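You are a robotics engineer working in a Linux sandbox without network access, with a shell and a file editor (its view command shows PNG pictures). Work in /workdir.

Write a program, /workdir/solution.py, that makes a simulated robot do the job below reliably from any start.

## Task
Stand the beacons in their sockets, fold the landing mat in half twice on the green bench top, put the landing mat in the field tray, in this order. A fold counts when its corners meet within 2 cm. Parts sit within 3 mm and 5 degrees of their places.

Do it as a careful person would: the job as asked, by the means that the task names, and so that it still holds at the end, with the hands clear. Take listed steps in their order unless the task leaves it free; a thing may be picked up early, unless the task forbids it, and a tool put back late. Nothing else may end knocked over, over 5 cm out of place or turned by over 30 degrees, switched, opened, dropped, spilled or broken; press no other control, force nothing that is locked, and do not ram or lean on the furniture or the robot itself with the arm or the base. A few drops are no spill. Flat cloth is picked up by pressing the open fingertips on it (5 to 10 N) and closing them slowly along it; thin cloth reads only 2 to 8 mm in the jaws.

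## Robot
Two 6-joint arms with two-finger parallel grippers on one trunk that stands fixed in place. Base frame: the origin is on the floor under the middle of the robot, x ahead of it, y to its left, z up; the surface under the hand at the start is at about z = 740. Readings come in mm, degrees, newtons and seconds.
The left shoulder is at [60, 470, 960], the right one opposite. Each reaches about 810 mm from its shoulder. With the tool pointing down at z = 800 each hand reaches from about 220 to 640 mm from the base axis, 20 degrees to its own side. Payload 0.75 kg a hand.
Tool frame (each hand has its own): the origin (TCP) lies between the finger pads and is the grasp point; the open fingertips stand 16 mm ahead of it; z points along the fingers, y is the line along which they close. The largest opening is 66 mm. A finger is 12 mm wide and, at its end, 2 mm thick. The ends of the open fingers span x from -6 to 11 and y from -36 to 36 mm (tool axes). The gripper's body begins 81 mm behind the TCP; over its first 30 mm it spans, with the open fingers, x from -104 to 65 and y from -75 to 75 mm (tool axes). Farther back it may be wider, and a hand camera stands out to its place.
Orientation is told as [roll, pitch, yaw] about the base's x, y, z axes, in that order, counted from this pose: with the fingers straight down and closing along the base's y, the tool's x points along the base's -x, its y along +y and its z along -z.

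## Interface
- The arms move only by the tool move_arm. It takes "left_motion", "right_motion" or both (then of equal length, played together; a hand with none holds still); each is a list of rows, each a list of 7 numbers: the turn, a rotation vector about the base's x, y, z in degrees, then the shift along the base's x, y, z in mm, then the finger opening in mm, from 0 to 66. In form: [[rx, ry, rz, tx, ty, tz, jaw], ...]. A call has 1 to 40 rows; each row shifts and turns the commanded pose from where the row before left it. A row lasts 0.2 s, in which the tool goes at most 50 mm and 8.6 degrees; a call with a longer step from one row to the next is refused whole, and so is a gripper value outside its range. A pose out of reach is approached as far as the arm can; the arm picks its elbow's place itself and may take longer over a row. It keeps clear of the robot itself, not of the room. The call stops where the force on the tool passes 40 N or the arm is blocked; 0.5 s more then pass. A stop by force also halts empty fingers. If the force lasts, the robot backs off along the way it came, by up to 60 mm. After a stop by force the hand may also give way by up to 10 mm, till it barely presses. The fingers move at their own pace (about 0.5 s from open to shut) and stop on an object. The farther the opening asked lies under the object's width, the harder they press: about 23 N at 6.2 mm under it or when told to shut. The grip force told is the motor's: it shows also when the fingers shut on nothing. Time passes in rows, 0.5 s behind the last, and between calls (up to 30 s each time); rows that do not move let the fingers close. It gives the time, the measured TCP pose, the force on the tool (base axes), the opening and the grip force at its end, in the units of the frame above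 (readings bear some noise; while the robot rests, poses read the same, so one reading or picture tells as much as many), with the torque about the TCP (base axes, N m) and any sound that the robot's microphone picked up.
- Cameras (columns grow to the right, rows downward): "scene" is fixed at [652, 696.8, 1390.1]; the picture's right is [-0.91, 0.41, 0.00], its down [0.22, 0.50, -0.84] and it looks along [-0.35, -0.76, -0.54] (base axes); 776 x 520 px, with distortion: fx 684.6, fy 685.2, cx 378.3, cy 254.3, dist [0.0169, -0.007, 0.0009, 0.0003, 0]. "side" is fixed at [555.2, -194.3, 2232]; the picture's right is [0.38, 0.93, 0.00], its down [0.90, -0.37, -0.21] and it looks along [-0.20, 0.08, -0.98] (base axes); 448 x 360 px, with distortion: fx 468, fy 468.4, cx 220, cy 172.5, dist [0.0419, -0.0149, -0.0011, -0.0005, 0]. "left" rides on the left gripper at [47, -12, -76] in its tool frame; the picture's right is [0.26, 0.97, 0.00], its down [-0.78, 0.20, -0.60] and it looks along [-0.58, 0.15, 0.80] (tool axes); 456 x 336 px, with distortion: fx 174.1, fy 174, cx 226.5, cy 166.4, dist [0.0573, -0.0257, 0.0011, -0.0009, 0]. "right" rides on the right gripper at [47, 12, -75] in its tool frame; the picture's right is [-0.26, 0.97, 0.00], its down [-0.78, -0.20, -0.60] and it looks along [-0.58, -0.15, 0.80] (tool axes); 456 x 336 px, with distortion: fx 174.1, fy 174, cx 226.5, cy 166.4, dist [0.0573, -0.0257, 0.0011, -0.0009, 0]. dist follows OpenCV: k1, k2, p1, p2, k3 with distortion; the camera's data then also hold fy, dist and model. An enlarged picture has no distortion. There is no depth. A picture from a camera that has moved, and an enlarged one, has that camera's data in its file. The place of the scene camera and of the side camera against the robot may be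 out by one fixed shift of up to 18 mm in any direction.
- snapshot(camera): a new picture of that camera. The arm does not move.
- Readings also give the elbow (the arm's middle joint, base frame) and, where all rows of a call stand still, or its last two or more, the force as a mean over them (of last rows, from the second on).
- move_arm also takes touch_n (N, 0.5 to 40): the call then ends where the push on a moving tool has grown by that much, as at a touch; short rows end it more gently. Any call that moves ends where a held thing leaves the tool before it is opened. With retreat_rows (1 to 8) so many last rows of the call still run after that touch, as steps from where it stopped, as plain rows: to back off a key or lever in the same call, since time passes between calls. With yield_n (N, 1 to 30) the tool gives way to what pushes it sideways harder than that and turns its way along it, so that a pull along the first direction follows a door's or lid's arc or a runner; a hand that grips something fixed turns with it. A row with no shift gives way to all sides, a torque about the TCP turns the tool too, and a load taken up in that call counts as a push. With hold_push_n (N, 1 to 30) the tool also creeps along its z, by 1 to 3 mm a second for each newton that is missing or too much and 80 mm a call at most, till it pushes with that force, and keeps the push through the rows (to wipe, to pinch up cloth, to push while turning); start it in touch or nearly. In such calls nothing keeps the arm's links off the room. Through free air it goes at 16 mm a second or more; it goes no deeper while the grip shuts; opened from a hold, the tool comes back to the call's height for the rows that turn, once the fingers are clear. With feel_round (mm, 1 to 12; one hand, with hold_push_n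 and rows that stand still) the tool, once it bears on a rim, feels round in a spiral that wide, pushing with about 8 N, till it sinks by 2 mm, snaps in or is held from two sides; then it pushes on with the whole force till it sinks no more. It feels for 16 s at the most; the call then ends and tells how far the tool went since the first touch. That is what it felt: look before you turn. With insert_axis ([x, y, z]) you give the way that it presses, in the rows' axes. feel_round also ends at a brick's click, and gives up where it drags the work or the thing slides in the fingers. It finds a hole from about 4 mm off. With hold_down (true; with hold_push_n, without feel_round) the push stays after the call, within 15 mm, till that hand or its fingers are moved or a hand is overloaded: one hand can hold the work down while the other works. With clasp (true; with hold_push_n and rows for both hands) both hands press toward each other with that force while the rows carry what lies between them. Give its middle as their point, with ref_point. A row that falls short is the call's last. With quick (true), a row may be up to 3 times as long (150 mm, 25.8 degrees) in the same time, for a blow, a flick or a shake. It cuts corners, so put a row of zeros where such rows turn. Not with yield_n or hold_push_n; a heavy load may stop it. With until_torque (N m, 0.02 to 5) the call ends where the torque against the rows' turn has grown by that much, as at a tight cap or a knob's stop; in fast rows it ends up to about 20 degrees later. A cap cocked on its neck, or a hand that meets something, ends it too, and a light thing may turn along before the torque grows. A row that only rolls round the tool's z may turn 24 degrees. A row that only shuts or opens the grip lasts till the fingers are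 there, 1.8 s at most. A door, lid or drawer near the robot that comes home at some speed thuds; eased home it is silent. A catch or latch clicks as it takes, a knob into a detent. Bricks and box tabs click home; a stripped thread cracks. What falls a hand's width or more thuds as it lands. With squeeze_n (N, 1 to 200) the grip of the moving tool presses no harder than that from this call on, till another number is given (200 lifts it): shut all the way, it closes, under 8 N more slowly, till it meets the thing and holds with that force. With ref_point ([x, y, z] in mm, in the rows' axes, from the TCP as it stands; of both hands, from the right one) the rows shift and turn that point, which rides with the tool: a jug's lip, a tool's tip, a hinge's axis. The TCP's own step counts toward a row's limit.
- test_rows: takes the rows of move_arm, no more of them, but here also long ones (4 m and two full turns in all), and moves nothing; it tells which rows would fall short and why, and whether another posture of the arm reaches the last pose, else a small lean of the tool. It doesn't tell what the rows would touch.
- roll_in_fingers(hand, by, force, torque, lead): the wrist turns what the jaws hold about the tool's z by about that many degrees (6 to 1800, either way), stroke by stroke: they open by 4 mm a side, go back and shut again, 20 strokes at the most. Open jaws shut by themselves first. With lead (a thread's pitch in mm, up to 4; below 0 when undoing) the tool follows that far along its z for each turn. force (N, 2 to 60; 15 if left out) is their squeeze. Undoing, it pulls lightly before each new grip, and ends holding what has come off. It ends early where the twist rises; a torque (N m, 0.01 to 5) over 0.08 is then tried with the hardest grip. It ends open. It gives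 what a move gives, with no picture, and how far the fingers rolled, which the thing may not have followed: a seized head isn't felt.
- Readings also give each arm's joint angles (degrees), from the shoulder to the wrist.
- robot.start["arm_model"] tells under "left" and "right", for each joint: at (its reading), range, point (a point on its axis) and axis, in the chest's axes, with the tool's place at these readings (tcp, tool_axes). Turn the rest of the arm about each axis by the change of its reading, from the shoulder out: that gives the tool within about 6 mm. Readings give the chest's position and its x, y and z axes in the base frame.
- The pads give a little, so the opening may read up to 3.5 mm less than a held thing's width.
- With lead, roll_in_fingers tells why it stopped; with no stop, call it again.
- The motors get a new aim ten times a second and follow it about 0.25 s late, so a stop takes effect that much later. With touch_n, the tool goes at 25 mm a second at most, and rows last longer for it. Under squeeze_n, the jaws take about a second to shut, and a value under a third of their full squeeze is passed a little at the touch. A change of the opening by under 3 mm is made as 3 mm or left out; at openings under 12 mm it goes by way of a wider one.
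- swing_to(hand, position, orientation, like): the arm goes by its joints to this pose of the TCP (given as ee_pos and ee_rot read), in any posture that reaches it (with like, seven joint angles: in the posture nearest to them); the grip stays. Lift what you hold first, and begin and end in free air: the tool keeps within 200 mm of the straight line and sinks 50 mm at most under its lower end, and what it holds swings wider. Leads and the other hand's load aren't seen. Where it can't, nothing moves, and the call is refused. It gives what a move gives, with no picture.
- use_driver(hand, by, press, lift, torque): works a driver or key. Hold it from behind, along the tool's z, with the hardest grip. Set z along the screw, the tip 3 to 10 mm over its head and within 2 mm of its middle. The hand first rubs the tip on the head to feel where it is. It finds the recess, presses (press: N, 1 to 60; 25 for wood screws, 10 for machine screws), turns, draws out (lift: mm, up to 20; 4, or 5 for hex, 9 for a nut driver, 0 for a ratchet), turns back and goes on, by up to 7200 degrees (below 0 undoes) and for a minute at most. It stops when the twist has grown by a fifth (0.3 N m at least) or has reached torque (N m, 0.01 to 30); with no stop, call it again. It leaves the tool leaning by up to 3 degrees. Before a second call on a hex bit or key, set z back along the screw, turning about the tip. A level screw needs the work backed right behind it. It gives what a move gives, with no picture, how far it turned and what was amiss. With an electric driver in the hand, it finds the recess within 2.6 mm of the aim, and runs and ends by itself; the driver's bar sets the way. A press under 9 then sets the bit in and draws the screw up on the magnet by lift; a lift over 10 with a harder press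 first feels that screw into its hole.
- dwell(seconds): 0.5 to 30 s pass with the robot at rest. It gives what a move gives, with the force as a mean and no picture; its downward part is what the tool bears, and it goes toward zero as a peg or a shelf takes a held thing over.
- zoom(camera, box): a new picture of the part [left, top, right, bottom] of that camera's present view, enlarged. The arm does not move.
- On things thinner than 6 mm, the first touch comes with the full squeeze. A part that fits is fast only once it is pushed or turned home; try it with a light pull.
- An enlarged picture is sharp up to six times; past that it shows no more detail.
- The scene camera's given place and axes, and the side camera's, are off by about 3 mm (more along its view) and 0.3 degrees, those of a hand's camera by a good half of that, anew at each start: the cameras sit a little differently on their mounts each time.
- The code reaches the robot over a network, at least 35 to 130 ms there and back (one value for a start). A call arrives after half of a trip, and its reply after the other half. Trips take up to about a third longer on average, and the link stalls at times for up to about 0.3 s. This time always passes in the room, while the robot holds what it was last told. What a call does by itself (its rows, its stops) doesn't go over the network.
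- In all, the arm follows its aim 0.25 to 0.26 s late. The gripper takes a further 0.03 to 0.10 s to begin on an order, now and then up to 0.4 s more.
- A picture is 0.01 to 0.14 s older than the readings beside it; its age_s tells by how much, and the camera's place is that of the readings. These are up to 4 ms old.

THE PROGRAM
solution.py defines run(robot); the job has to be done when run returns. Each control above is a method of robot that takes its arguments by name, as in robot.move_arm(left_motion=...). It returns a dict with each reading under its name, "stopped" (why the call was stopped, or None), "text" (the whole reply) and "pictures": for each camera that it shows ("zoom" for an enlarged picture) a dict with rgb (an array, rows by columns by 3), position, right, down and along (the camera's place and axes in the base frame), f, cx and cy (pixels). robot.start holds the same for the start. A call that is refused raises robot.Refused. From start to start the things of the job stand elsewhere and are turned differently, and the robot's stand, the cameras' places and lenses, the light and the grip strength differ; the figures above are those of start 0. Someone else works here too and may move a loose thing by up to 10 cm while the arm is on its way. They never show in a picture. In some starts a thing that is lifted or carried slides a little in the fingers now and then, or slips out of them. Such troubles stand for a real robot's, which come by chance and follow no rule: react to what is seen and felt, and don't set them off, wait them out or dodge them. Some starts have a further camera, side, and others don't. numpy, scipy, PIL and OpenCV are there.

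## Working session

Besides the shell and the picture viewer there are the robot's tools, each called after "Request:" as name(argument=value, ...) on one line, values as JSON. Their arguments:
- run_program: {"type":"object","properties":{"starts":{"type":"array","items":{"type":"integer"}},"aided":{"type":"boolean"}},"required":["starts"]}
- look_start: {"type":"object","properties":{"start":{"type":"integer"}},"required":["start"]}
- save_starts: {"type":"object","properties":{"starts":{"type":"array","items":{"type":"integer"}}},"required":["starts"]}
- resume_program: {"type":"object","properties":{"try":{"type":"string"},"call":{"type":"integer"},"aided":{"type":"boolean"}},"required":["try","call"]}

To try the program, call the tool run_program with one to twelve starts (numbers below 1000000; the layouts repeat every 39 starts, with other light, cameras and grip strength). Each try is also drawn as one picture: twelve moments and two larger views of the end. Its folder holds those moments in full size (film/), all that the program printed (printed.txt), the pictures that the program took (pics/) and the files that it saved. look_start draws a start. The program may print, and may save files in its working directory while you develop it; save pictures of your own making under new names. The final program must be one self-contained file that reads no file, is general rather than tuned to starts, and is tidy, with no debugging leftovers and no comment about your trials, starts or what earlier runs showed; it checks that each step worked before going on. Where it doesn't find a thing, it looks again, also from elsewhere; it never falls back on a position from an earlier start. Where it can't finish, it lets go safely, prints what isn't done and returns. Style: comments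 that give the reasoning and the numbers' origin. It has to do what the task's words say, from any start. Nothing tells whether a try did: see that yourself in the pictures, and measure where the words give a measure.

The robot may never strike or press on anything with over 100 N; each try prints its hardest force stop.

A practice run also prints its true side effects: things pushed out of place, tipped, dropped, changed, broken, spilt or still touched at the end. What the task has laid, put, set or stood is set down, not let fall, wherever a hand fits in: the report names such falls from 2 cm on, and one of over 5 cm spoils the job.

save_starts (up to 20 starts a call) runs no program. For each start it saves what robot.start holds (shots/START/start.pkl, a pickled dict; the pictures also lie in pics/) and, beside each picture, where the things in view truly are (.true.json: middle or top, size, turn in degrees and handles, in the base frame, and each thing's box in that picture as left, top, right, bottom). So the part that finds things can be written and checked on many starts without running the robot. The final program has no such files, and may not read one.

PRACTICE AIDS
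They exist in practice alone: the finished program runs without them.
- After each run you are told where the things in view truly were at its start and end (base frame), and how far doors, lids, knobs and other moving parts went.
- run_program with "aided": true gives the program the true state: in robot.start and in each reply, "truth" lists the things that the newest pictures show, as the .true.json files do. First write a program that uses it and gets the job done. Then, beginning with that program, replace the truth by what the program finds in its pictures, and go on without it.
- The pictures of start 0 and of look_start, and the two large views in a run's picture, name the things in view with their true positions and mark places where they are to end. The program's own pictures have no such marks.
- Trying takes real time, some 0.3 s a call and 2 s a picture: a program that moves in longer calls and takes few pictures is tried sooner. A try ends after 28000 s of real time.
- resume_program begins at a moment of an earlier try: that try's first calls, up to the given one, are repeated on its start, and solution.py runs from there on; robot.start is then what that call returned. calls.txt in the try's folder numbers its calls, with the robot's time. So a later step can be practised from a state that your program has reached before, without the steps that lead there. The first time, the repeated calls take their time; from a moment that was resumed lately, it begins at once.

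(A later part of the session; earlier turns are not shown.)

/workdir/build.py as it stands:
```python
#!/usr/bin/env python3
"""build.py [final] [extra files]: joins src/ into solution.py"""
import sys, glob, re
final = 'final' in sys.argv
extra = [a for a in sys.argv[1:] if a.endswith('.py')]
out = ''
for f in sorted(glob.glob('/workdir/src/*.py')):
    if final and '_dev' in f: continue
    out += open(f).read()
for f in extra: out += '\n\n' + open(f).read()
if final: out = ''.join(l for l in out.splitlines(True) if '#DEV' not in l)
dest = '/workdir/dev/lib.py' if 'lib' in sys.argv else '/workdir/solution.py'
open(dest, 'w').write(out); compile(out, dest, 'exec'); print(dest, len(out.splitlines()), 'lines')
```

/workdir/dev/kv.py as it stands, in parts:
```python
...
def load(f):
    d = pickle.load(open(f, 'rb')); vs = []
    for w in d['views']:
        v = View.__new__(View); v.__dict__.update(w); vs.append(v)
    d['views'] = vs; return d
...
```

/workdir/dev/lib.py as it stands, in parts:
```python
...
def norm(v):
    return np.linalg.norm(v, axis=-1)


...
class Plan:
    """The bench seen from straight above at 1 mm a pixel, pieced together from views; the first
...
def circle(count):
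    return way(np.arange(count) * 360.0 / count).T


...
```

```bash
cd /workdir && cat dev/e31.py; grep -n 'def line_up' -A28 dev/old_60_043.py | cut -c1-220; for r in 043 044; do for s in 1 17 3 6 7 20 11 14 16 19 24 33; do echo "== $r $s"; grep -hE '^(VAR|FOLD1|F2=|LINE|L[123]=|IN=)' runs/${r}_start$s/log.txt | cut -c1-170; done; done
```

```text
STARTS = [1, 17, 3, 6, 7, 20, 11, 14, 16, 19, 24, 33]
def run(robot):
    try: job(robot)
    except Trouble as t: say('GAVE UP', t); print('GAVE UP', t)
def job(robot):
    n = STARTS.index(which(robot)); DEV['quiet'] = True
    DEV['first'] = n % 2 == 1
    V = [(10, 14), (17, 6), (10, 6), (17, 14)]; a, b = V[n % 4 if n < 4 else (n + n // 4) % 4], V[(n + n // 4 + 1) % 4]
    say('VAR', 'first', DEV['first'], a, b)
    j = Job(robot); rig, room, f = j.rig, j.room, j.folding
    j.stand_beacons(); say('BEACONS done', rig.readings['clock'])
    j.fold_once(); t = own(); dev_state(rig, 'F1', (270, -140), (510, 270))
    say('FOLD1 err', rnd(t[0] - t[3]), rnd(t[1] - t[2]), 'open', opened())
    j.fold_again()
    packet = f.look((200, -260), (580, 200)); c = packet.middle; dev_state(rig, 'F2', c - 120, c + 120); report('F2='); say('  rel B', rnd(own() - [*DEV['B'], 0]))
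    if spread(own()) > 90: return
    f.line_up(packet, *a); rig.park(); dev_state(rig, 'L1', c - 120, c + 120); report('L1=')
    j.stow(); c = room.tray.middle
    dev_state(rig, 'IN', c - 140, c + 140); report('IN=')
    f.line_up(f.look(c - 150, c + 150), b[0] + 3, b[1]); rig.park(); dev_state(rig, 'L2', c - 140, c + 140); report('L2=')
    j.beacons.run()
249:    def line_up(self, packet, depth, to):
250-        """Cloth gives most to shear, so the corners fan out sideways far more than lengthways. The
251-        fingers close across them, as one would point the tip of a brush."""
252-        rig, tray = self.rig, self.room.tray
253-        out = unit(self.lengthwise + left_of(self.lengthwise))
254-        reach = packet.outline @ out
255-        sideways = packet.outline[reach > reach.max() - depth - 9] @ left_of(out)
256-        middle = (reach.max() - depth) * out + (sideways.min() + sideways.max()) / 2 * left_of(out)
257-        hold = Hold(middle, -out, left_of(out), 0.0, jaws=min(np.ptp(sideways) + 18, WIDE - 1), tilt=2.5,
258-                    floor=TRAY_FLOOR if tray.covers(middle) else BENCH, on_edge=False).within_reach("right")
259-        rel = lambda: rnd(np.c_[(own()[:, :2] - middle) @ np.array([out, left_of(out)]).T, own()[:, 2]])  #DEV
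260-        say('LINE', depth, to, 'jaws %.0f' % hold.jaws, 'lean', hold.lean, 'uv', rel())  #DEV
261-        self.pincher.level(self.pincher.come_down({"right": hold}))
262-        dev_state(rig, 'LDOWN', hands=['right']); say('  L down', rel(), 'tips', rnd((rig.tips('right')[:2] - middle) @ np.array([out, left_of(out)]).T))  #DEV
263-        rig.play({"right": [(np.zeros(3), np.zeros(3), jaw) for jaw in (*np.arange(hold.jaws - 5, to + 3, -5), to, to, to, to)]},
264-                 hold_push_n=4, insert_axis=DOWN)
265-        dev_state(rig, 'LSHUT', hands=['right']); say('  L shut', rel())  #DEV
266-        self.room.forget_mat()
267-        rig.rise(["right"], hold.floor - BENCH + 6, 10.0)
268-        rig.set_jaws({"right": to + 10})
269-        rig.rise(["right"], 80, 20.0)
270-        rig.hand_view('right'); say('  L up', rel())  #DEV
271-
272-    # ---- into the tray
273-
274-    def stow(self):
275-        """Taken deep by its last crease, the packet is bound like a book: it trails over the bench
276-        and the tray's rim with its layers in place."""
277-        rig, room, lengthwise = self.rig, self.room, self.lengthwise
== 043 1
VAR first False (10, 14) (17, 6)
FOLD1 err [-1, -12, -1] [1, 9, -17] open 0.4
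F2= [[3, 6, 1], [6, 5, 8], [-5, -2, 20], [-3, -9, 2]] at [342, 3] spread 22 flat 17 open 0.17
LINE 10 14 jaws 65 lean 0 uv [[1, 8, 1], [-1, 7, 8], [1, 19, 20], [-5, 23, 2]]
L1= [[2, 5, 0], [2, 0, 5], [-5, 4, 18], [2, -10, 1]] at [345, 8] spread 23 flat 16 open 0.16
IN= [[-1, 10, 4], [0, -1, 6], [-7, 1, 22], [9, -10, 5]] at [372, -419] spread 26 flat 22 open 0.15
LINE 20 6 jaws 65 lean 0 uv [[14, -4, 4], [4, 3, 6], [11, 7, 22], [-8, 2, 5]]
L2= [[-7, 8, 10], [4, 1, 5], [-6, 1, 27], [9, -9, 5]] at [374, -419] spread 28 flat 23 open 0.15
== 043 17
VAR first True (17, 6) (10, 6)
FOLD1 err [-6, -6, 14] [4, 6, 2] open 0.4
F2= [[-31, 9, 17], [30, 20, 18], [8, -53, 25], [-6, 25, 0]] at [352, 1] spread 82 flat 79 open 0.19
LINE 17 6 jaws 65 lean 0 uv [[16, 20, 17], [-17, -32, 18], [-56, 32, 25], [11, -9, 0]]
L1= [[-15, 25, 0], [16, 8, 15], [4, -55, 27], [-4, 21, 3]] at [347, -2] spread 87 flat 83 open 0.16
IN= [[-6, 9, 7], [22, 5, 15], [-19, -13, 27], [3, 0, 4]] at [360, -428] spread 46 flat 44 open 0.17
LINE 13 6 jaws 65 lean 0 uv [[9, 2, 7], [-13, -15, 15], [1, 26, 27], [-4, 1, 4]]
L2= [[-6, 8, 8], [10, 1, 12], [-9, -8, 40], [4, -1, 4]] at [355, -429] spread 39 flat 21 open 0.16
== 043 3
VAR first False (10, 6) (17, 14)
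FOLD1 err [4, -1, 1] [4, 5, 1] open 0.45
F2= [[1, 8, 0], [7, 9, 17], [1, -2, 16], [-9, -15, 11]] at [317, 39] spread 29 flat 29 open 0.19
LINE 10 6 jaws 65 lean -5 uv [[3, 0, 0], [0, -5, 17], [-3, 7, 16], [-6, 23, 11]]
L1= [[1, 7, 1], [8, 7, 13], [1, 1, 13], [-10, -15, 11]] at [318, 40] spread 29 flat 28 open 0.19
IN= [[9, 7, 4], [5, 5, 10], [-9, -5, 8], [-5, -7, 5]] at [362, -426] spread 23 flat 22 open 0.17
LINE 20 14 jaws 65 lean 0 uv [[6, -12, 4], [7, -8, 10], [10, 10, 8], [6, 8, 5]]
L2= [[4, 7, 4], [4, 2, 24], [-7, -4, 11], [-1, -5, 4]] at [363, -428] spread 21 flat 15 open 0.17
== 043 6
VAR first True (17, 14) (10, 14)
FOLD1 err [-2, -8, 10] [12, 3, 1] open 0.41
F2= [[-10, -4, 7], [32, 27, 6], [-1, -1, 6], [-21, -22, 1]] at [348, 17] spread 72 flat 72 open 0.2
LINE 17 14 jaws 65 lean -5 uv [[13, 20, 7], [10, -32, 6], [10, 11, 6], [6, 40, 1]]
L1= [[-1, 4, 6], [15, 20, 9], [-3, -9, 24], [-12, -15, 0]] at [352, 22] spread 44 flat 43 open 0.18
IN= [[-2, 1, 9], [22, 21, 12], [-7, -7, 19], [-14, -15, 4]] at [366, -414] spread 51 flat 50 open 0.16
LINE 13 14 jaws 65 lean 0 uv [[3, 4, 9], [3, -26, 12], [1, 13, 20], [-1, 24, 4]]
L2= [[-2, -1, 7], [12, 18, 14], [-6, -7, 21], [-5, -9, 4]] at [371, -408] spread 33 flat 32 open 0.16
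== 043 7
VAR first False (17, 6) (10, 6)
FOLD1 err [-8, -11, -4] [12, 10, -13] open 0.43
F2= [[-34, 24, 0], [-7, 16, 13], [56, -63, 23], [-16, 22, 2]] at [347, 7] spread 127 flat 125 open 0.18
== 043 20
VAR first True (10, 6) (17, 14)
FOLD1 err [6, -7, -14] [8, -1, 1] open 0.42
F2= [[-8, 20, 9], [0, 16, 16], [26, -59, 9], [-19, 22, 6]] at [338, -2] spread 93 flat 93 open 0.18
== 043 11
VAR first False (17, 14) (10, 14)
== 043 14
VAR first True (10, 14) (17, 6)
FOLD1 err [-6, -8, 7] [3, 6, 1] open 0.44
F2= [[23, 17, 1], [-12, -3, 1], [-8, -3, 10], [-3, -12, 0]] at [298, -6] spread 40 flat 40 open 0.19
LINE 10 14 jaws 65 lean 0 uv [[-3, -24, 1], [8, 15, 1], [6, 12, 10], [-4, 15, 0]]
L1= [[13, 11, 2], [-9, -1, 0], [-5, 1, 10], [1, -10, 0]] at [298, -8] spread 25 flat 25 open 0.19
IN= [[16, 7, 7], [-7, 5, 4], [-9, -3, 14], [0, -10, 4]] at [345, -467] spread 28 flat 27 open 0.17
LINE 20 6 jaws 65 lean 0 uv [[-1, -29, 7], [14, -11, 4], [10, -4, 14], [-1, -5, 4]]
L2= [[13, 11, 8], [-14, -7, 5], [-7, -1, 22], [8, -4, 5]] at [351, -460] spread 32 flat 32 open 0.17
== 043 16
VAR first False (10, 6) (17, 14)
FOLD1 err [5, -9, 9] [12, 11, 9] open 0.43
F2= [[6, 2, 1], [8, 12, 7], [-4, -11, 4], [-10, -3, 0]] at [332, 41] spread 25 flat 25 open 0.2
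LINE 10 6 jaws 65 lean -15 uv [[2, 1, 1], [8, -7, 7], [0, 17, 4], [10, 16, 0]]
L1= [[3, 3, 4], [0, 4, 14], [-7, -10, 3], [4, 2, 2]] at [333, 40] spread 19 flat 16 open 0.19
IN= [[6, 2, 5], [2, 4, 15], [-13, -10, 6], [4, 4, 4]] at [349, -418] spread 23 flat 23 open 0.17
LINE 20 14 jaws 65 lean 0 uv [[8, -4, 5], [12, -2, 15], [11, 19, 6], [10, -3, 4]]
L2= [[4, 3, 5], [4, 6, 12], [-9, -6, 7], [2, -2, 4]] at [349, -417] spread 18 flat 18 open 0.17
== 043 19
VAR first True (17, 14) (10, 14)
FOLD1 err [-1, -10, 10] [-2, 8, 10] open 0.44
F2= [[0, 4, 5], [-1, 12, 3], [2, -15, 15], [-1, -2, 0]] at [321, 24] spread 30 flat 27 open 0.19
LINE 17 14 jaws 65 lean 0 uv [[8, 5, 5], [15, 0, 3], [-7, 16, 15], [5, 10, 0]]
L1= [[-2, 2, 4], [-7, 7, 3], [2, -9, 8], [8, 0, 0]] at [321, 22] spread 19 flat 18 open 0.19
IN= [[6, 8, 6], [-8, 7, 5], [-5, -12, 8], [7, -3, 5]] at [358, -421] spread 23 flat 23 open 0.16
LINE 13 14 jaws 65 lean 0 uv [[1, -14, 6], [9, -3, 5], [-7, 7, 8], [-8, -8, 5]]
L2= [[-1, 2, 4], [-9, 6, 4], [-2, -10, 7], [12, 3, 4]] at [361, -421] spread 21 flat 21 open 0.17
== 043 24
VAR first False (10, 14) (17, 6)
FOLD1 err [5, 3, 9] [3, 5, 1] open 0.43
F2= [[-3, 0, 5], [8, 19, 14], [4, -7, 18], [-9, -13, 2]] at [306, 10] spread 38 flat 36 open 0.19
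LINE 10 14 jaws 65 lean 0 uv [[-10, 25, 5], [-3, 4, 14], [-20, 24, 18], [-16, 37, 2]]
L1= [[-2, 2, 7], [6, 19, 16], [5, -7, 19], [-9, -13, 2]] at [306, 9] spread 38 flat 35 open 0.19
IN= [[12, 10, 5], [-1, 16, 20], [-4, -14, 18], [-7, -11, 6]] at [354, -411] spread 31 flat 30 open 0.16
LINE 20 6 jaws 65 lean 0 uv [[-13, -3, 5], [0, 3, 20], [-21, 24, 18], [-17, 25, 6]]
L2= [[12, 9, 5], [-4, 12, 21], [-3, -11, 20], [-6, -11, 5]] at [359, -405] spread 29 flat 27 open 0.16
== 043 33
VAR first True (17, 6) (10, 6)
FOLD1 err [17, 0, -7] [45, -8, 2] open 0.39
F2= [[8, -10, 6], [30, 29, 7], [-12, -1, 23], [-26, -19, 7]] at [356, 25] spread 74 flat 74 open 0.18
LINE 17 6 jaws 65 lean -20 uv [[-8, 10, 6], [7, -32, 7], [12, 19, 23], [7, 42, 7]]
L1= [[18, -5, 2], [7, 19, 8], [-14, -6, 18], [-10, -9, 0]] at [354, 31] spread 36 flat 33 open 0.17
IN= [[19, -6, 5], [3, 21, 10], [-19, -10, 21], [-3, -6, 8]] at [360, -448] spread 41 flat 38 open 0.15
LINE 13 6 jaws 65 lean 0 uv [[-23, -6, 5], [8, -12, 10], [-1, 25, 21], [-9, 10, 8]]
L2= [[19, -4, 7], [0, 19, 10], [-17, -9, 23], [-2, -7, 7]] at [376, -431] spread 40 flat 36 open 0.15
== 044 1
VAR 3
FOLD1 err [-11, -15, 4] [4, -3, 1] open 0.43
F2= [[-2, 0, 7], [8, 12, 12], [2, -1, 13], [-8, -12, 1]] at [311, 41] spread 31 flat 29 open 0.2
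LINE 17 3 jaws 65 lean -15 uv [[7, 16, 7], [8, 0, 12], [3, 13, 13], [2, 28, 1]]
L1= [[1, 1, 11], [4, 7, 14], [-3, 2, 20], [-2, -9, 1]] at [314, 49] spread 22 flat 17 open 0.18
LINE 17 3 jaws 63 lean -10 uv [[7, 5, 11], [9, -2, 14], [10, 7, 20], [2, 14, 1]]
L2= [[-2, -4, 10], [0, 4, 12], [-10, 2, 17], [11, -1, 0]] at [315, 46] spread 27 flat 21 open 0.17
IN= [[12, 19, 12], [-5, -1, 17], [-20, -13, 12], [13, -4, 5]] at [347, -388] spread 46 flat 46 open 0.16
LINE 20 3 jaws 65 lean 0 uv [[8, -21, 13], [5, 6, 18], [7, 25, 12], [-9, -5, 5]]
L3= [[-4, 4, 6], [0, 1, 18], [-13, -3, 15], [18, -2, 5]] at [343, -389] spread 33 flat 31 open 0.15
== 044 17
VAR 12
FOLD1 err [1, -8, 11] [-4, 4, 8] open 0.42
F2= [[4, 7, 1], [-5, -1, 8], [-4, -11, 17], [6, 4, 0]] at [295, -12] spread 25 flat 20 open 0.19
LINE 17 12 jaws 65 lean 0 uv [[14, -3, 1], [15, 9, 8], [7, 15, 17], [10, -3, 0]]
L1= [[1, 14, 9], [-6, 3, 25], [-10, -17, 28], [14, 1, 0]] at [288, -14] spread 41 flat 33 open 0.17
LINE 17 3 jaws 57 lean 0 uv [[15, -9, 9], [12, 4, 25], [1, 21, 28], [-3, -9, 0]]
L2= [[7, 19, 12], [-12, -7, 15], [-8, -16, 27], [12, 5, 0]] at [285, -20] spread 41 flat 38 open 0.16
IN= [[8, 15, 20], [-13, 5, 12], [-10, -23, 30], [14, 3, 5]] at [364, -398] spread 43 flat 42 open 0.15
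LINE 20 12 jaws 65 lean 0 uv [[17, -12, 20], [25, 10, 12], [3, 28, 30], [4, -8, 5]]
L3= [[8, 17, 16], [-12, 1, 15], [-8, -21, 29], [13, 2, 9]] at [361, -403] spread 43 flat 41 open 0.15
== 044 3
VAR 3
FOLD1 err [-4, -16, -2] [10, 2, -7] open 0.38
F2= [[-10, 28, 7], [-3, 29, 17], [25, -80, 24], [-11, 23, 7]] at [328, -15] spread 115 flat 114 open 0.17
== 044 6
VAR 12
FOLD1 err [-6, -20, 10] [4, -4, 2] open 0.41
F2= [[-9, -4, 12], [11, -4, 7], [4, -2, 6], [-7, 10, 0]] at [349, 22] spread 24 flat 23 open 0.17
LINE 17 12 jaws 65 lean -5 uv [[7, 17, 12], [-4, 0, 7], [1, 5, 6], [17, 7, 0]]
L1= [[-9, 0, 12], [3, 0, 5], [-2, 0, 5], [7, 1, 0]] at [357, 23] spread 20 flat 16 open 0.16
IN= [[-8, -2, 14], [8, 10, 6], [-7, -10, 17], [8, 3, 5]] at [360, -417] spread 27 flat 25 open 0.15
LINE 20 12 jaws 65 lean 0 uv [[15, 8, 14], [16, -12, 6], [8, 12, 17], [10, -8, 5]]
L3= [[-5, 1, 14], [8, 13, 9], [-11, -14, 10], [8, -1, 5]] at [358, -423] spread 33 flat 32 open 0.14
== 044 7
VAR 3
FOLD1 err [-13, -14, 7] [11, 1, 1] open 0.45
F2= [[-17, -3, 1], [0, -7, 12], [-4, -10, 5], [21, 20, 0]] at [324, 6] spread 45 flat 45 open 0.21
LINE 17 3 jaws 65 lean 0 uv [[14, 20, 1], [-1, 11, 12], [-1, 16, 5], [2, -23, 0]]
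L1= [[-6, 7, 2], [-14, -9, 19], [0, -7, 11], [20, 9, 0]] at [326, 13] spread 43 flat 39 open 0.2
LINE 17 3 jaws 64 lean 0 uv [[6, 5, 2], [1, 22, 19], [-8, 11, 11], [-11, -15, 0]]
L2= [[-3, 3, 2], [-16, 0, 12], [0, -8, 9], [20, 5, 1]] at [328, 18] spread 38 flat 36 open 0.2
IN= [[-1, 6, 4], [-16, 4, 18], [-7, -18, 16], [25, 8, 4]] at [351, -404] spread 44 flat 41 open 0.18
LINE 20 3 jaws 65 lean 0 uv [[-4, 8, 4], [5, 20, 18], [-17, 29, 16], [-22, -12, 4]]
L3= [[0, 5, 4], [-16, 7, 18], [-6, -16, 15], [22, 5, 4]] at [352, -401] spread 41 flat 38 open 0.17
== 044 20
VAR 12
FOLD1 err [0, -12, 4] [8, -5, 2] open 0.44
F2= [[3, -7, 4], [5, 13, 6], [0, 3, 13], [-7, -10, 5]] at [324, 26] spread 26 flat 26 open 0.2
LINE 17 12 jaws 65 lean -10 uv [[-6, 20, 4], [6, 4, 6], [3, 15, 13], [-2, 29, 5]]
L1= [[0, -6, 5], [3, 8, 0], [-2, 7, 20], [0, -8, 2]] at [324, 28] spread 24 flat 16 open 0.2
LINE 17 3 jaws 65 lean -15 uv [[-6, 22, 5], [2, 10, 0], [5, 15, 20], [-7, 24, 2]]
L2= [[-2, -9, 6], [4, 5, 0], [0, 13, 20], [-2, -10, 2]] at [324, 29] spread 29 flat 23 open 0.19
IN= [[6, 4, 4], [14, 21, 4], [-24, -12, 20], [4, -12, 6]] at [340, -436] spread 52 flat 50 open 0.18
LINE 20 12 jaws 65 lean 0 uv [[-6, 0, 4], [1, -17, 4], [3, 32, 18], [-17, 12, 6]]
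L3= [[5, 2, 4], [9, 16, 4], [-17, -3, 16], [4, -14, 6]] at [339, -435] spread 34 flat 32 open 0.19
== 044 11
VAR 3
FOLD1 err [-3, -18, 7] [4, 4, 1] open 0.44
F2= [[-8, 27, 4], [4, 32, 20], [16, -80, 10], [-11, 20, 0]] at [339, 7] spread 113 flat 113 open 0.18
== 044 14
VAR 12
FOLD1 err [-8, -11, 7] [15, -9, 0] open 0.44
== 044 16
VAR 3
FOLD1 err [-7, -15, 6] [17, -3, 0] open 0.42
F2= [[-10, -11, 9], [26, 34, 12], [-5, -13, 12], [-10, -9, 0]] at [327, 40] spread 58 flat 58 open 0.21
LINE 17 3 jaws 65 lean -20 uv [[-1, 30, 9], [10, -27, 12], [-5, 28, 12], [1, 29, 0]]
L1= [[-7, -9, 10], [16, 26, 4], [-7, -11, 2], [-3, -6, 0]] at [323, 37] spread 43 flat 43 open 0.2
LINE 17 3 jaws 65 lean -20 uv [[-6, 31, 10], [6, -9, 4], [-7, 32, 2], [-6, 26, 0]]
L2= [[-6, -9, 10], [11, 23, 3], [-5, -9, 2], [-1, -6, 0]] at [321, 35] spread 36 flat 35 open 0.2
IN= [[-7, -8, 12], [17, 21, 7], [-11, -6, 6], [0, -7, 5]] at [363, -398] spread 39 flat 39 open 0.18
LINE 20 3 jaws 65 lean 0 uv [[-1, 14, 13], [4, -24, 7], [2, 15, 6], [-6, 7, 5]]
L3= [[-4, -8, 12], [7, 17, 12], [-8, -3, 7], [5, -7, 5]] at [353, -402] spread 27 flat 27 open 0.18
== 044 19
VAR 12
FOLD1 err [8, -8, 5] [3, -6, 0] open 0.44
F2= [[0, -2, 0], [15, 13, 25], [-3, -5, 12], [-12, -7, 0]] at [294, 21] spread 42 flat 34 open 0.2
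LINE 17 12 jaws 65 lean 0 uv [[3, 13, 0], [5, -8, 25], [2, 18, 12], [6, 26, 0]]
L1= [[6, 5, 1], [4, -2, 21], [-7, -3, 12], [-3, 1, 0]] at [298, 23] spread 22 flat 16 open 0.17
LINE 17 3 jaws 60 lean 0 uv [[-1, -5, 1], [-4, 2, 21], [2, 11, 12], [2, 4, 0]]
L2= [[8, 6, 1], [2, -2, 23], [-12, -6, 9], [2, 3, 0]] at [300, 21] spread 25 flat 23 open 0.17
IN= [[10, 8, 5], [3, 0, 28], [-12, -10, 9], [-1, 1, 5]] at [371, -408] spread 29 flat 28 open 0.15
LINE 20 12 jaws 65 lean 0 uv [[-5, -14, 5], [-7, -3, 28], [-5, 13, 9], [-3, -1, 5]]
L3= [[6, 6, 5], [5, 1, 28], [-10, -8, 10], [-1, 1, 5]] at [370, -408] spread 25 flat 21 open 0.15
== 044 24
VAR 3
FOLD1 err [3, -12, 4] [-5, 5, 1] open 0.44
== 044 33
VAR 12
FOLD1 err [9, -18, 5] [5, 0, 2] open 0.4
F2= [[-27, 17, 3], [-18, 40, 8], [70, -88, 39], [-26, 32, 2]] at [362, 11] spread 157 flat 154 open 0.17
```

```bash
cd /workdir; for s in 1 17 3 6 14 16 19 24 33; do echo -n "043 $s: "; grep -h '^tray side' runs/043_start$s/log.txt | sed -n '1p;$p' | tr '\n' ' '; echo; done
```

```text
043 1: tray side [270.0, -448.9] 0.2 tray side [267.7, -452.3] 0.8 
043 17: tray side [267.0, -441.1] 0.2 tray side [269.2, -442.4] 0.1 
043 3: tray side [270.6, -452.2] 0.2 tray side [308.8, -396.1] -3.2 
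043 6: tray side [263.2, -445.0] 0.0 tray side [262.3, -446.0] 0.3 
043 14: tray side [266.1, -498.0] -0.1 tray side [276.0, -478.8] -0.7 
043 16: tray side [268.2, -451.6] 0.2 tray side [284.7, -440.6] 0.1 
043 19: tray side [270.4, -440.7] 0.2 tray side [290.0, -434.5] 0.4 
043 24: tray side [272.6, -447.8] 0.2 tray side [280.9, -411.7] 2.5 
043 33: tray side [277.0, -450.7] 0.2 tray side [291.5, -436.2] 0.7 
```

```bash
cd /workdir && cat > dev/tab.py <<'E'
import sys,re,glob,ast,numpy as np
runs=sys.argv[1].split(','); tags=sys.argv[2].split(',')
D=[]
for r in runs:
  for d in sorted(glob.glob(f'runs/{r}_start*')):
    st={}
    try: L=open(d+'/log.txt').read().splitlines()
    except: continue
    for l in L:
        m=re.match(r'(\w+)= (\[\[.*?\]\])',l)
        if m:
            st[m[1]]=np.array(ast.literal_eval(m[2]),float)
            if m[1] in('L1','L2','F2') and 'S0' not in st: st['pre']=st[m[1]]
    if all(t in st for t in tags): D.append((d,st))
for a,b in zip(tags,tags[1:]):
    X=np.array([st[b]-st[a] for _,st in D]); print(a,'->',b,len(X))
    print('  mean',np.round(X.mean(0)).astype(int).tolist()); print('  sd  ',np.round(X.std(0)).astype(int).tolist())
sp=lambda t:max(np.linalg.norm(p-q) for p in t for q in t)
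for t in tags:
    X=np.array([st[t] for _,st in D]); print(t,'mean',np.round(X.mean(0)).astype(int).tolist(),'sd',np.round(X.std(0)).astype(int).tolist(),'flat',[int(sp(x[:,:2])) for x in X])
E
python3 dev/tab.py 043 pre,S0,S1,S2,IN; python3 dev/tab.py 044 pre,S0,S1,S2,IN; python3 dev/tab.py 042 pre,S0,S2,IN
```

```text
pre -> S0 9
  mean [[2, 2, 1], [0, 0, 1], [-3, -2, -1], [1, 0, 1]]
  sd   [[5, 3, 2], [3, 2, 4], [3, 3, 4], [3, 2, 5]]
S0 -> S1 9
  mean [[2, -1, -1], [-1, -1, -3], [-1, 3, 2], [1, -1, 0]]
  sd   [[4, 4, 4], [4, 5, 5], [4, 7, 17], [4, 3, 5]]
S1 -> S2 9
  mean [[2, -1, 5], [2, 1, 4], [-5, -1, 0], [1, 0, 4]]
  sd   [[4, 4, 3], [3, 3, 4], [10, 8, 16], [5, 4, 4]]
S2 -> IN 9
  mean [[-1, -1, -1], [-1, -1, 0], [1, 2, -1], [0, 0, -1]]
  sd   [[1, 1, 2], [1, 1, 3], [1, 2, 3], [1, 1, 2]]
pre mean [[2, 6, 3], [4, 9, 9], [-2, -10, 16], [-3, -5, 2]] sd [[9, 8, 2], [8, 8, 5], [6, 17, 7], [7, 11, 3]] flat [15, 25, 16, 82, 18, 35, 28, 32, 44]
S0 mean [[4, 8, 4], [4, 10, 10], [-6, -12, 15], [-3, -5, 3]] sd [[10, 9, 4], [9, 8, 8], [7, 16, 7], [8, 10, 4]] flat [19, 25, 22, 86, 19, 28, 31, 43, 46]
S1 mean [[6, 7, 2], [3, 9, 7], [-7, -9, 17], [-1, -6, 3]] sd [[10, 8, 2], [10, 9, 5], [8, 12, 20], [7, 8, 2]] flat [23, 31, 21, 67, 25, 25, 26, 37, 54]
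S2 mean [[8, 6, 7], [5, 10, 11], [-12, -10, 17], [-1, -6, 6]] sd [[8, 5, 3], [11, 8, 7], [5, 5, 7], [7, 5, 3]] flat [21, 30, 21, 48, 26, 30, 24, 44, 53]
IN mean [[7, 5, 6], [4, 9, 11], [-10, -8, 16], [-1, -6, 5]] sd [[8, 5, 2], [10, 8, 5], [5, 5, 7], [7, 6, 1]] flat [22, 26, 22, 44, 22, 30, 21, 38, 50]
pre -> S0 7
  mean [[1, 1, -1], [0, 0, 1], [-1, -4, 1], [2, 3, 1]]
  sd   [[2, 1, 1], [2, 3, 1], [3, 3, 2], [1, 2, 2]]
S0 -> S1 7
  mean [[2, 2, 0], [1, 5, -2], [-3, -5, 0], [0, -1, 0]]
  sd   [[4, 6, 2], [5, 6, 5], [4, 5, 5], [3, 4, 1]]
S1 -> S2 7
  mean [[0, 3, 4], [2, 2, 5], [-2, -3, 5], [1, -2, 4]]
  sd   [[3, 5, 2], [4, 4, 2], [2, 3, 3], [2, 4, 1]]
S2 -> IN 7
  mean [[2, 0, -1], [-1, -1, -1], [-1, 2, -3], [-1, 0, -1]]
  sd   [[1, 1, 2], [1, 1, 1], [1, 1, 5], [1, 0, 1]]
pre mean [[-1, 1, 8], [-1, 3, 10], [-5, -3, 13], [7, 0, 0]] sd [[6, 9, 4], [9, 9, 7], [4, 9, 8], [7, 5, 1]] flat [21, 36, 38, 23, 23, 16, 36]
S0 mean [[0, 2, 7], [-1, 3, 11], [-6, -7, 13], [9, 2, 1]] sd [[6, 9, 5], [9, 10, 7], [4, 7, 8], [7, 6, 2]] flat [23, 36, 40, 29, 20, 19, 39]
S1 mean [[1, 3, 7], [0, 8, 9], [-10, -12, 13], [9, 1, 1]] sd [[7, 9, 5], [11, 10, 8], [4, 5, 8], [7, 6, 1]] flat [33, 36, 40, 28, 38, 29, 42]
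S2 mean [[1, 6, 11], [2, 9, 14], [-12, -15, 19], [10, -1, 6]] sd [[8, 9, 6], [12, 9, 8], [6, 5, 8], [8, 6, 1]] flat [46, 41, 41, 28, 52, 27, 41]
IN mean [[3, 6, 10], [1, 9, 13], [-13, -13, 16], [9, -1, 5]] sd [[8, 9, 6], [12, 9, 8], [6, 5, 7], [8, 6, 1]] flat [45, 38, 42, 28, 50, 25, 41]
pre -> S0 12
  mean [[0, 0, 0], [0, -1, 0], [-1, 2, 4], [0, -1, 0]]
  sd   [[3, 3, 1], [2, 5, 3], [2, 8, 6], [2, 2, 2]]
S0 -> S2 12
  mean [[7, 4, 4], [-2, 1, 7], [-10, -8, 1], [4, 2, 4]]
  sd   [[7, 8, 2], [8, 10, 5], [11, 13, 5], [9, 6, 2]]
S2 -> IN 12
  mean [[-1, -1, 0], [1, 0, -1], [1, 1, -1], [0, 0, 0]]
  sd   [[2, 1, 1], [1, 2, 1], [1, 2, 3], [1, 1, 0]]
pre mean [[-10, 10, 1], [1, 9, 9], [14, -27, 14], [-4, 8, 1]] sd [[13, 9, 2], [12, 9, 5], [30, 33, 7], [14, 22, 3]] flat [36, 24, 21, 27, 181, 132, 100, 101, 16, 27, 43, 29]
S0 mean [[-10, 11, 2], [1, 8, 9], [13, -25, 18], [-4, 7, 1]] sd [[15, 9, 2], [11, 9, 7], [30, 29, 12], [13, 21, 2]] flat [32, 24, 20, 31, 170, 123, 95, 97, 14, 27, 45, 32]
S2 mean [[-2, 14, 6], [-1, 9, 17], [3, -33, 19], [0, 9, 5]] sd [[14, 12, 2], [8, 12, 6], [23, 36, 11], [13, 17, 1]] flat [30, 31, 32, 34, 164, 132, 101, 106, 26, 25, 30, 39]
IN mean [[-4, 14, 6], [0, 9, 16], [4, -32, 18], [0, 9, 5]] sd [[14, 12, 2], [8, 12, 6], [22, 36, 11], [13, 17, 1]] flat [27, 30, 29, 29, 166, 130, 103, 104, 22, 28, 30, 37]
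```

```bash
cd /workdir && ./build.py lib >/dev/null && cat dev/kv.py | head -40; ls runs/044_start1/k*; grep -h '  L down' runs/044_start{1,17,6,20,19,16}/log.txt
```

```text
#!/usr/bin/env python3
"""kv.py ncols width view_index pkl... -> view/a.png (view_index may be a comma list; pN = plan of view N)"""
import sys, pickle, cv2, numpy as np, os
exec(open('/workdir/dev/lib.py').read())
def load(f):
    d = pickle.load(open(f, 'rb')); vs = []
    for w in d['views']:
        v = View.__new__(View); v.__dict__.update(w); vs.append(v)
    d['views'] = vs; return d
if __name__ == '__main__':
    nc, w, idx = int(sys.argv[1]), int(sys.argv[2]), sys.argv[3].split(','); ims = []
    for f in sys.argv[4:]:
        d = load(f)
        for i in idx:
            if i[0] == 'p':
                v = d['views'][int(i[1:])]; o = d['own'][:, :2]; c = (o.min(0) + o.max(0)) / 2; h = np.array([max(130, np.ptp(o[:, 0]) / 2 + 50), max(130, np.ptp(o[:, 1]) / 2 + 40)])
                if 'fold1' in f: c[0] += 70
                if 'fold2' in f or 'gath' in f or 'end' in f: c += [60, -60]
                P = Plan([v], c - h, c + h); im = np.clip(P.rgb, 0, 255).astype(np.uint8)
                for k, p in enumerate(o): cv2.circle(im, tuple(int(x) for x in p - P.low), 2, [(0, 0, 255), (0, 255, 255), (255, 0, 255), (255, 255, 0)][k], -1)
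                im = np.ascontiguousarray(im.transpose(1, 0, 2)[::-1, ::-1])
            else: im = d['views'][int(i)].rgb
            im = cv2.resize(im[..., ::-1], (w, int(im.shape[0] * w / im.shape[1])), interpolation=cv2.INTER_AREA if w < im.shape[1] else cv2.INTER_CUBIC)
            cv2.putText(im, f.split('/')[-2].split('start')[-1] + ' ' + os.path.basename(f)[:-4], (3, 14), 0, 0.45, (0, 255, 255), 1); ims.append(im)
    H = max(i.shape[0] for i in ims); ims = [np.pad(i, ((0, H - i.shape[0]), (0, 0), (0, 0))) for i in ims]
    while len(ims) % nc: ims.append(np.zeros_like(ims[0]))
    cv2.imwrite('/workdir/view/a.png', np.vstack([np.hstack(ims[r:r + nc]) for r in range(0, len(ims), nc)]))
runs/044_start1/k01_BRUSH.pkl
runs/044_start1/k02_HALF.pkl
runs/044_start1/k03_BEFORE.pkl
runs/044_start1/k04_F1.pkl
runs/044_start1/k05_LIFT.pkl
runs/044_start1/k06_DRAWN.pkl
runs/044_start1/k07_BEFORE2.pkl
runs/044_start1/k08_F2.pkl
runs/044_start1/k09_LDOWN.pkl
runs/044_start1/k10_LSHUT.pkl
runs/044_start1/k11_L1.pkl
runs/044_start1/k12_LDOWN.pkl
runs/044_start1/k13_LSHUT.pkl
runs/044_start1/k14_L2.pkl
runs/044_start1/k15_TAKEN.pkl
runs/044_start1/k16_RIM.pkl
runs/044_start1/k17_THERE.pkl
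runs/044_start1/k18_IN.pkl
runs/044_start1/k19_LDOWN.pkl
runs/044_start1/k20_LSHUT.pkl
runs/044_start1/k21_L3.pkl
  L down [[7, 16, 6], [8, 0, 12], [3, 13, 13], [2, 28, 0]] tips [0, -5]
  L down [[7, 5, 12], [9, -2, 14], [10, 8, 20], [2, 14, 1]] tips [1, -9]
  L down [[8, -22, 12], [6, 3, 18], [8, 21, 12], [-9, -8, 6]] tips [-1, -2]
  L down [[16, -5, 1], [17, 4, 5], [7, 12, 16], [11, -6, 0]] tips [0, -4]
  L down [[15, -9, 9], [12, 5, 24], [1, 21, 28], [-2, -10, 0]] tips [1, -2]
  L down [[17, -14, 20], [24, 8, 12], [3, 26, 30], [4, -9, 5]] tips [0, -1]
  L down [[7, 14, 10], [-3, -2, 5], [2, 6, 6], [17, 7, 0]] tips [2, -6]
  L down [[15, 7, 15], [16, -13, 6], [8, 11, 15], [10, -9, 5]] tips [-1, -1]
  L down [[-4, 17, 4], [12, -5, 7], [9, 5, 13], [0, 24, 4]] tips [3, -8]
  L down [[-6, 22, 5], [3, 10, 0], [5, 15, 20], [-7, 24, 2]] tips [1, -4]
  L down [[-6, 0, 4], [1, -17, 4], [4, 30, 18], [-17, 12, 6]] tips [0, 0]
  L down [[2, 10, 1], [-7, -15, 20], [3, 16, 10], [6, 25, 0]] tips [-1, -5]
  L down [[-1, -6, 1], [-5, 1, 21], [3, 9, 11], [1, 5, 0]] tips [-1, -2]
  L down [[-6, -14, 5], [-8, -6, 29], [-5, 12, 11], [-4, -2, 5]] tips [0, 0]
  L down [[-4, 25, 5], [11, -36, 4], [-4, 25, 9], [1, 28, 0]] tips [3, -8]
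  L down [[-7, 30, 9], [6, -9, 4], [-8, 32, 1], [-6, 26, 1]] tips [-1, -2]
  L down [[-3, 11, 14], [3, -27, 6], [2, 12, 7], [-6, 5, 5]] tips [-2, -4]
```

```bash
cd /workdir && python3 - <<'E'
import sys; sys.argv=['x']
exec(open('dev/kv.py').read().split("if __name__")[0])
rows=[]
for s in (1,17,6,20,19,16):
    import glob
    fs=sorted(glob.glob(f'runs/044_start{s}/k*'))
    F2=[f for f in fs if 'F2' in f][0]; LD=[f for f in fs if 'LDOWN' in f][0]; LS=[f for f in fs if 'LSHUT' in f][0]; L1=[f for f in fs if '_L1' in f][0]
    tips=load(LD)['tips']['right']; R=load(LD)['R']['right']
    ims=[]
    for f in (F2,L1):
        d=load(f); o=d['own'][:,:2]; c=tips[:2]+[15,-15]
        P=Plan([d['views'][0]],c-70,c+70); im=cv2.resize(np.clip(P.rgb,0,255).astype(np.uint8),None,fx=2.2,fy=2.2,interpolation=cv2.INTER_CUBIC)
        q=lambda p:tuple(int(x) for x in (p[:2]-P.low)*2.2)
        for k,p in enumerate(o): cv2.circle(im,q(p),3,[(0,0,255),(0,255,255),(255,0,255),(255,255,0)][k],-1)
        if f==F2:
            for sg in (-1,1): cv2.line(im,q(tips+sg*32.5*R[:,1]-6*R[:,0]),q(tips+sg*32.5*R[:,1]+6*R[:,0]),(255,255,255),2)
        ims.append(np.ascontiguousarray(im.transpose(1,0,2)[::-1,::-1])[...,::-1])
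    h=ims[0].shape[0]
    for f in (LD,LS):
        im=load(f)['views'][0].rgb[...,::-1]; ims.insert(-1,cv2.resize(im,(int(im.shape[1]*h/im.shape[0]),h)))
    rows.append(np.hstack(ims))
w=min(r.shape[1] for r in rows)
cv2.imwrite('view/a.png',np.vstack([r[:,:w] for r in rows]))
E
```

```text
(no output)
```

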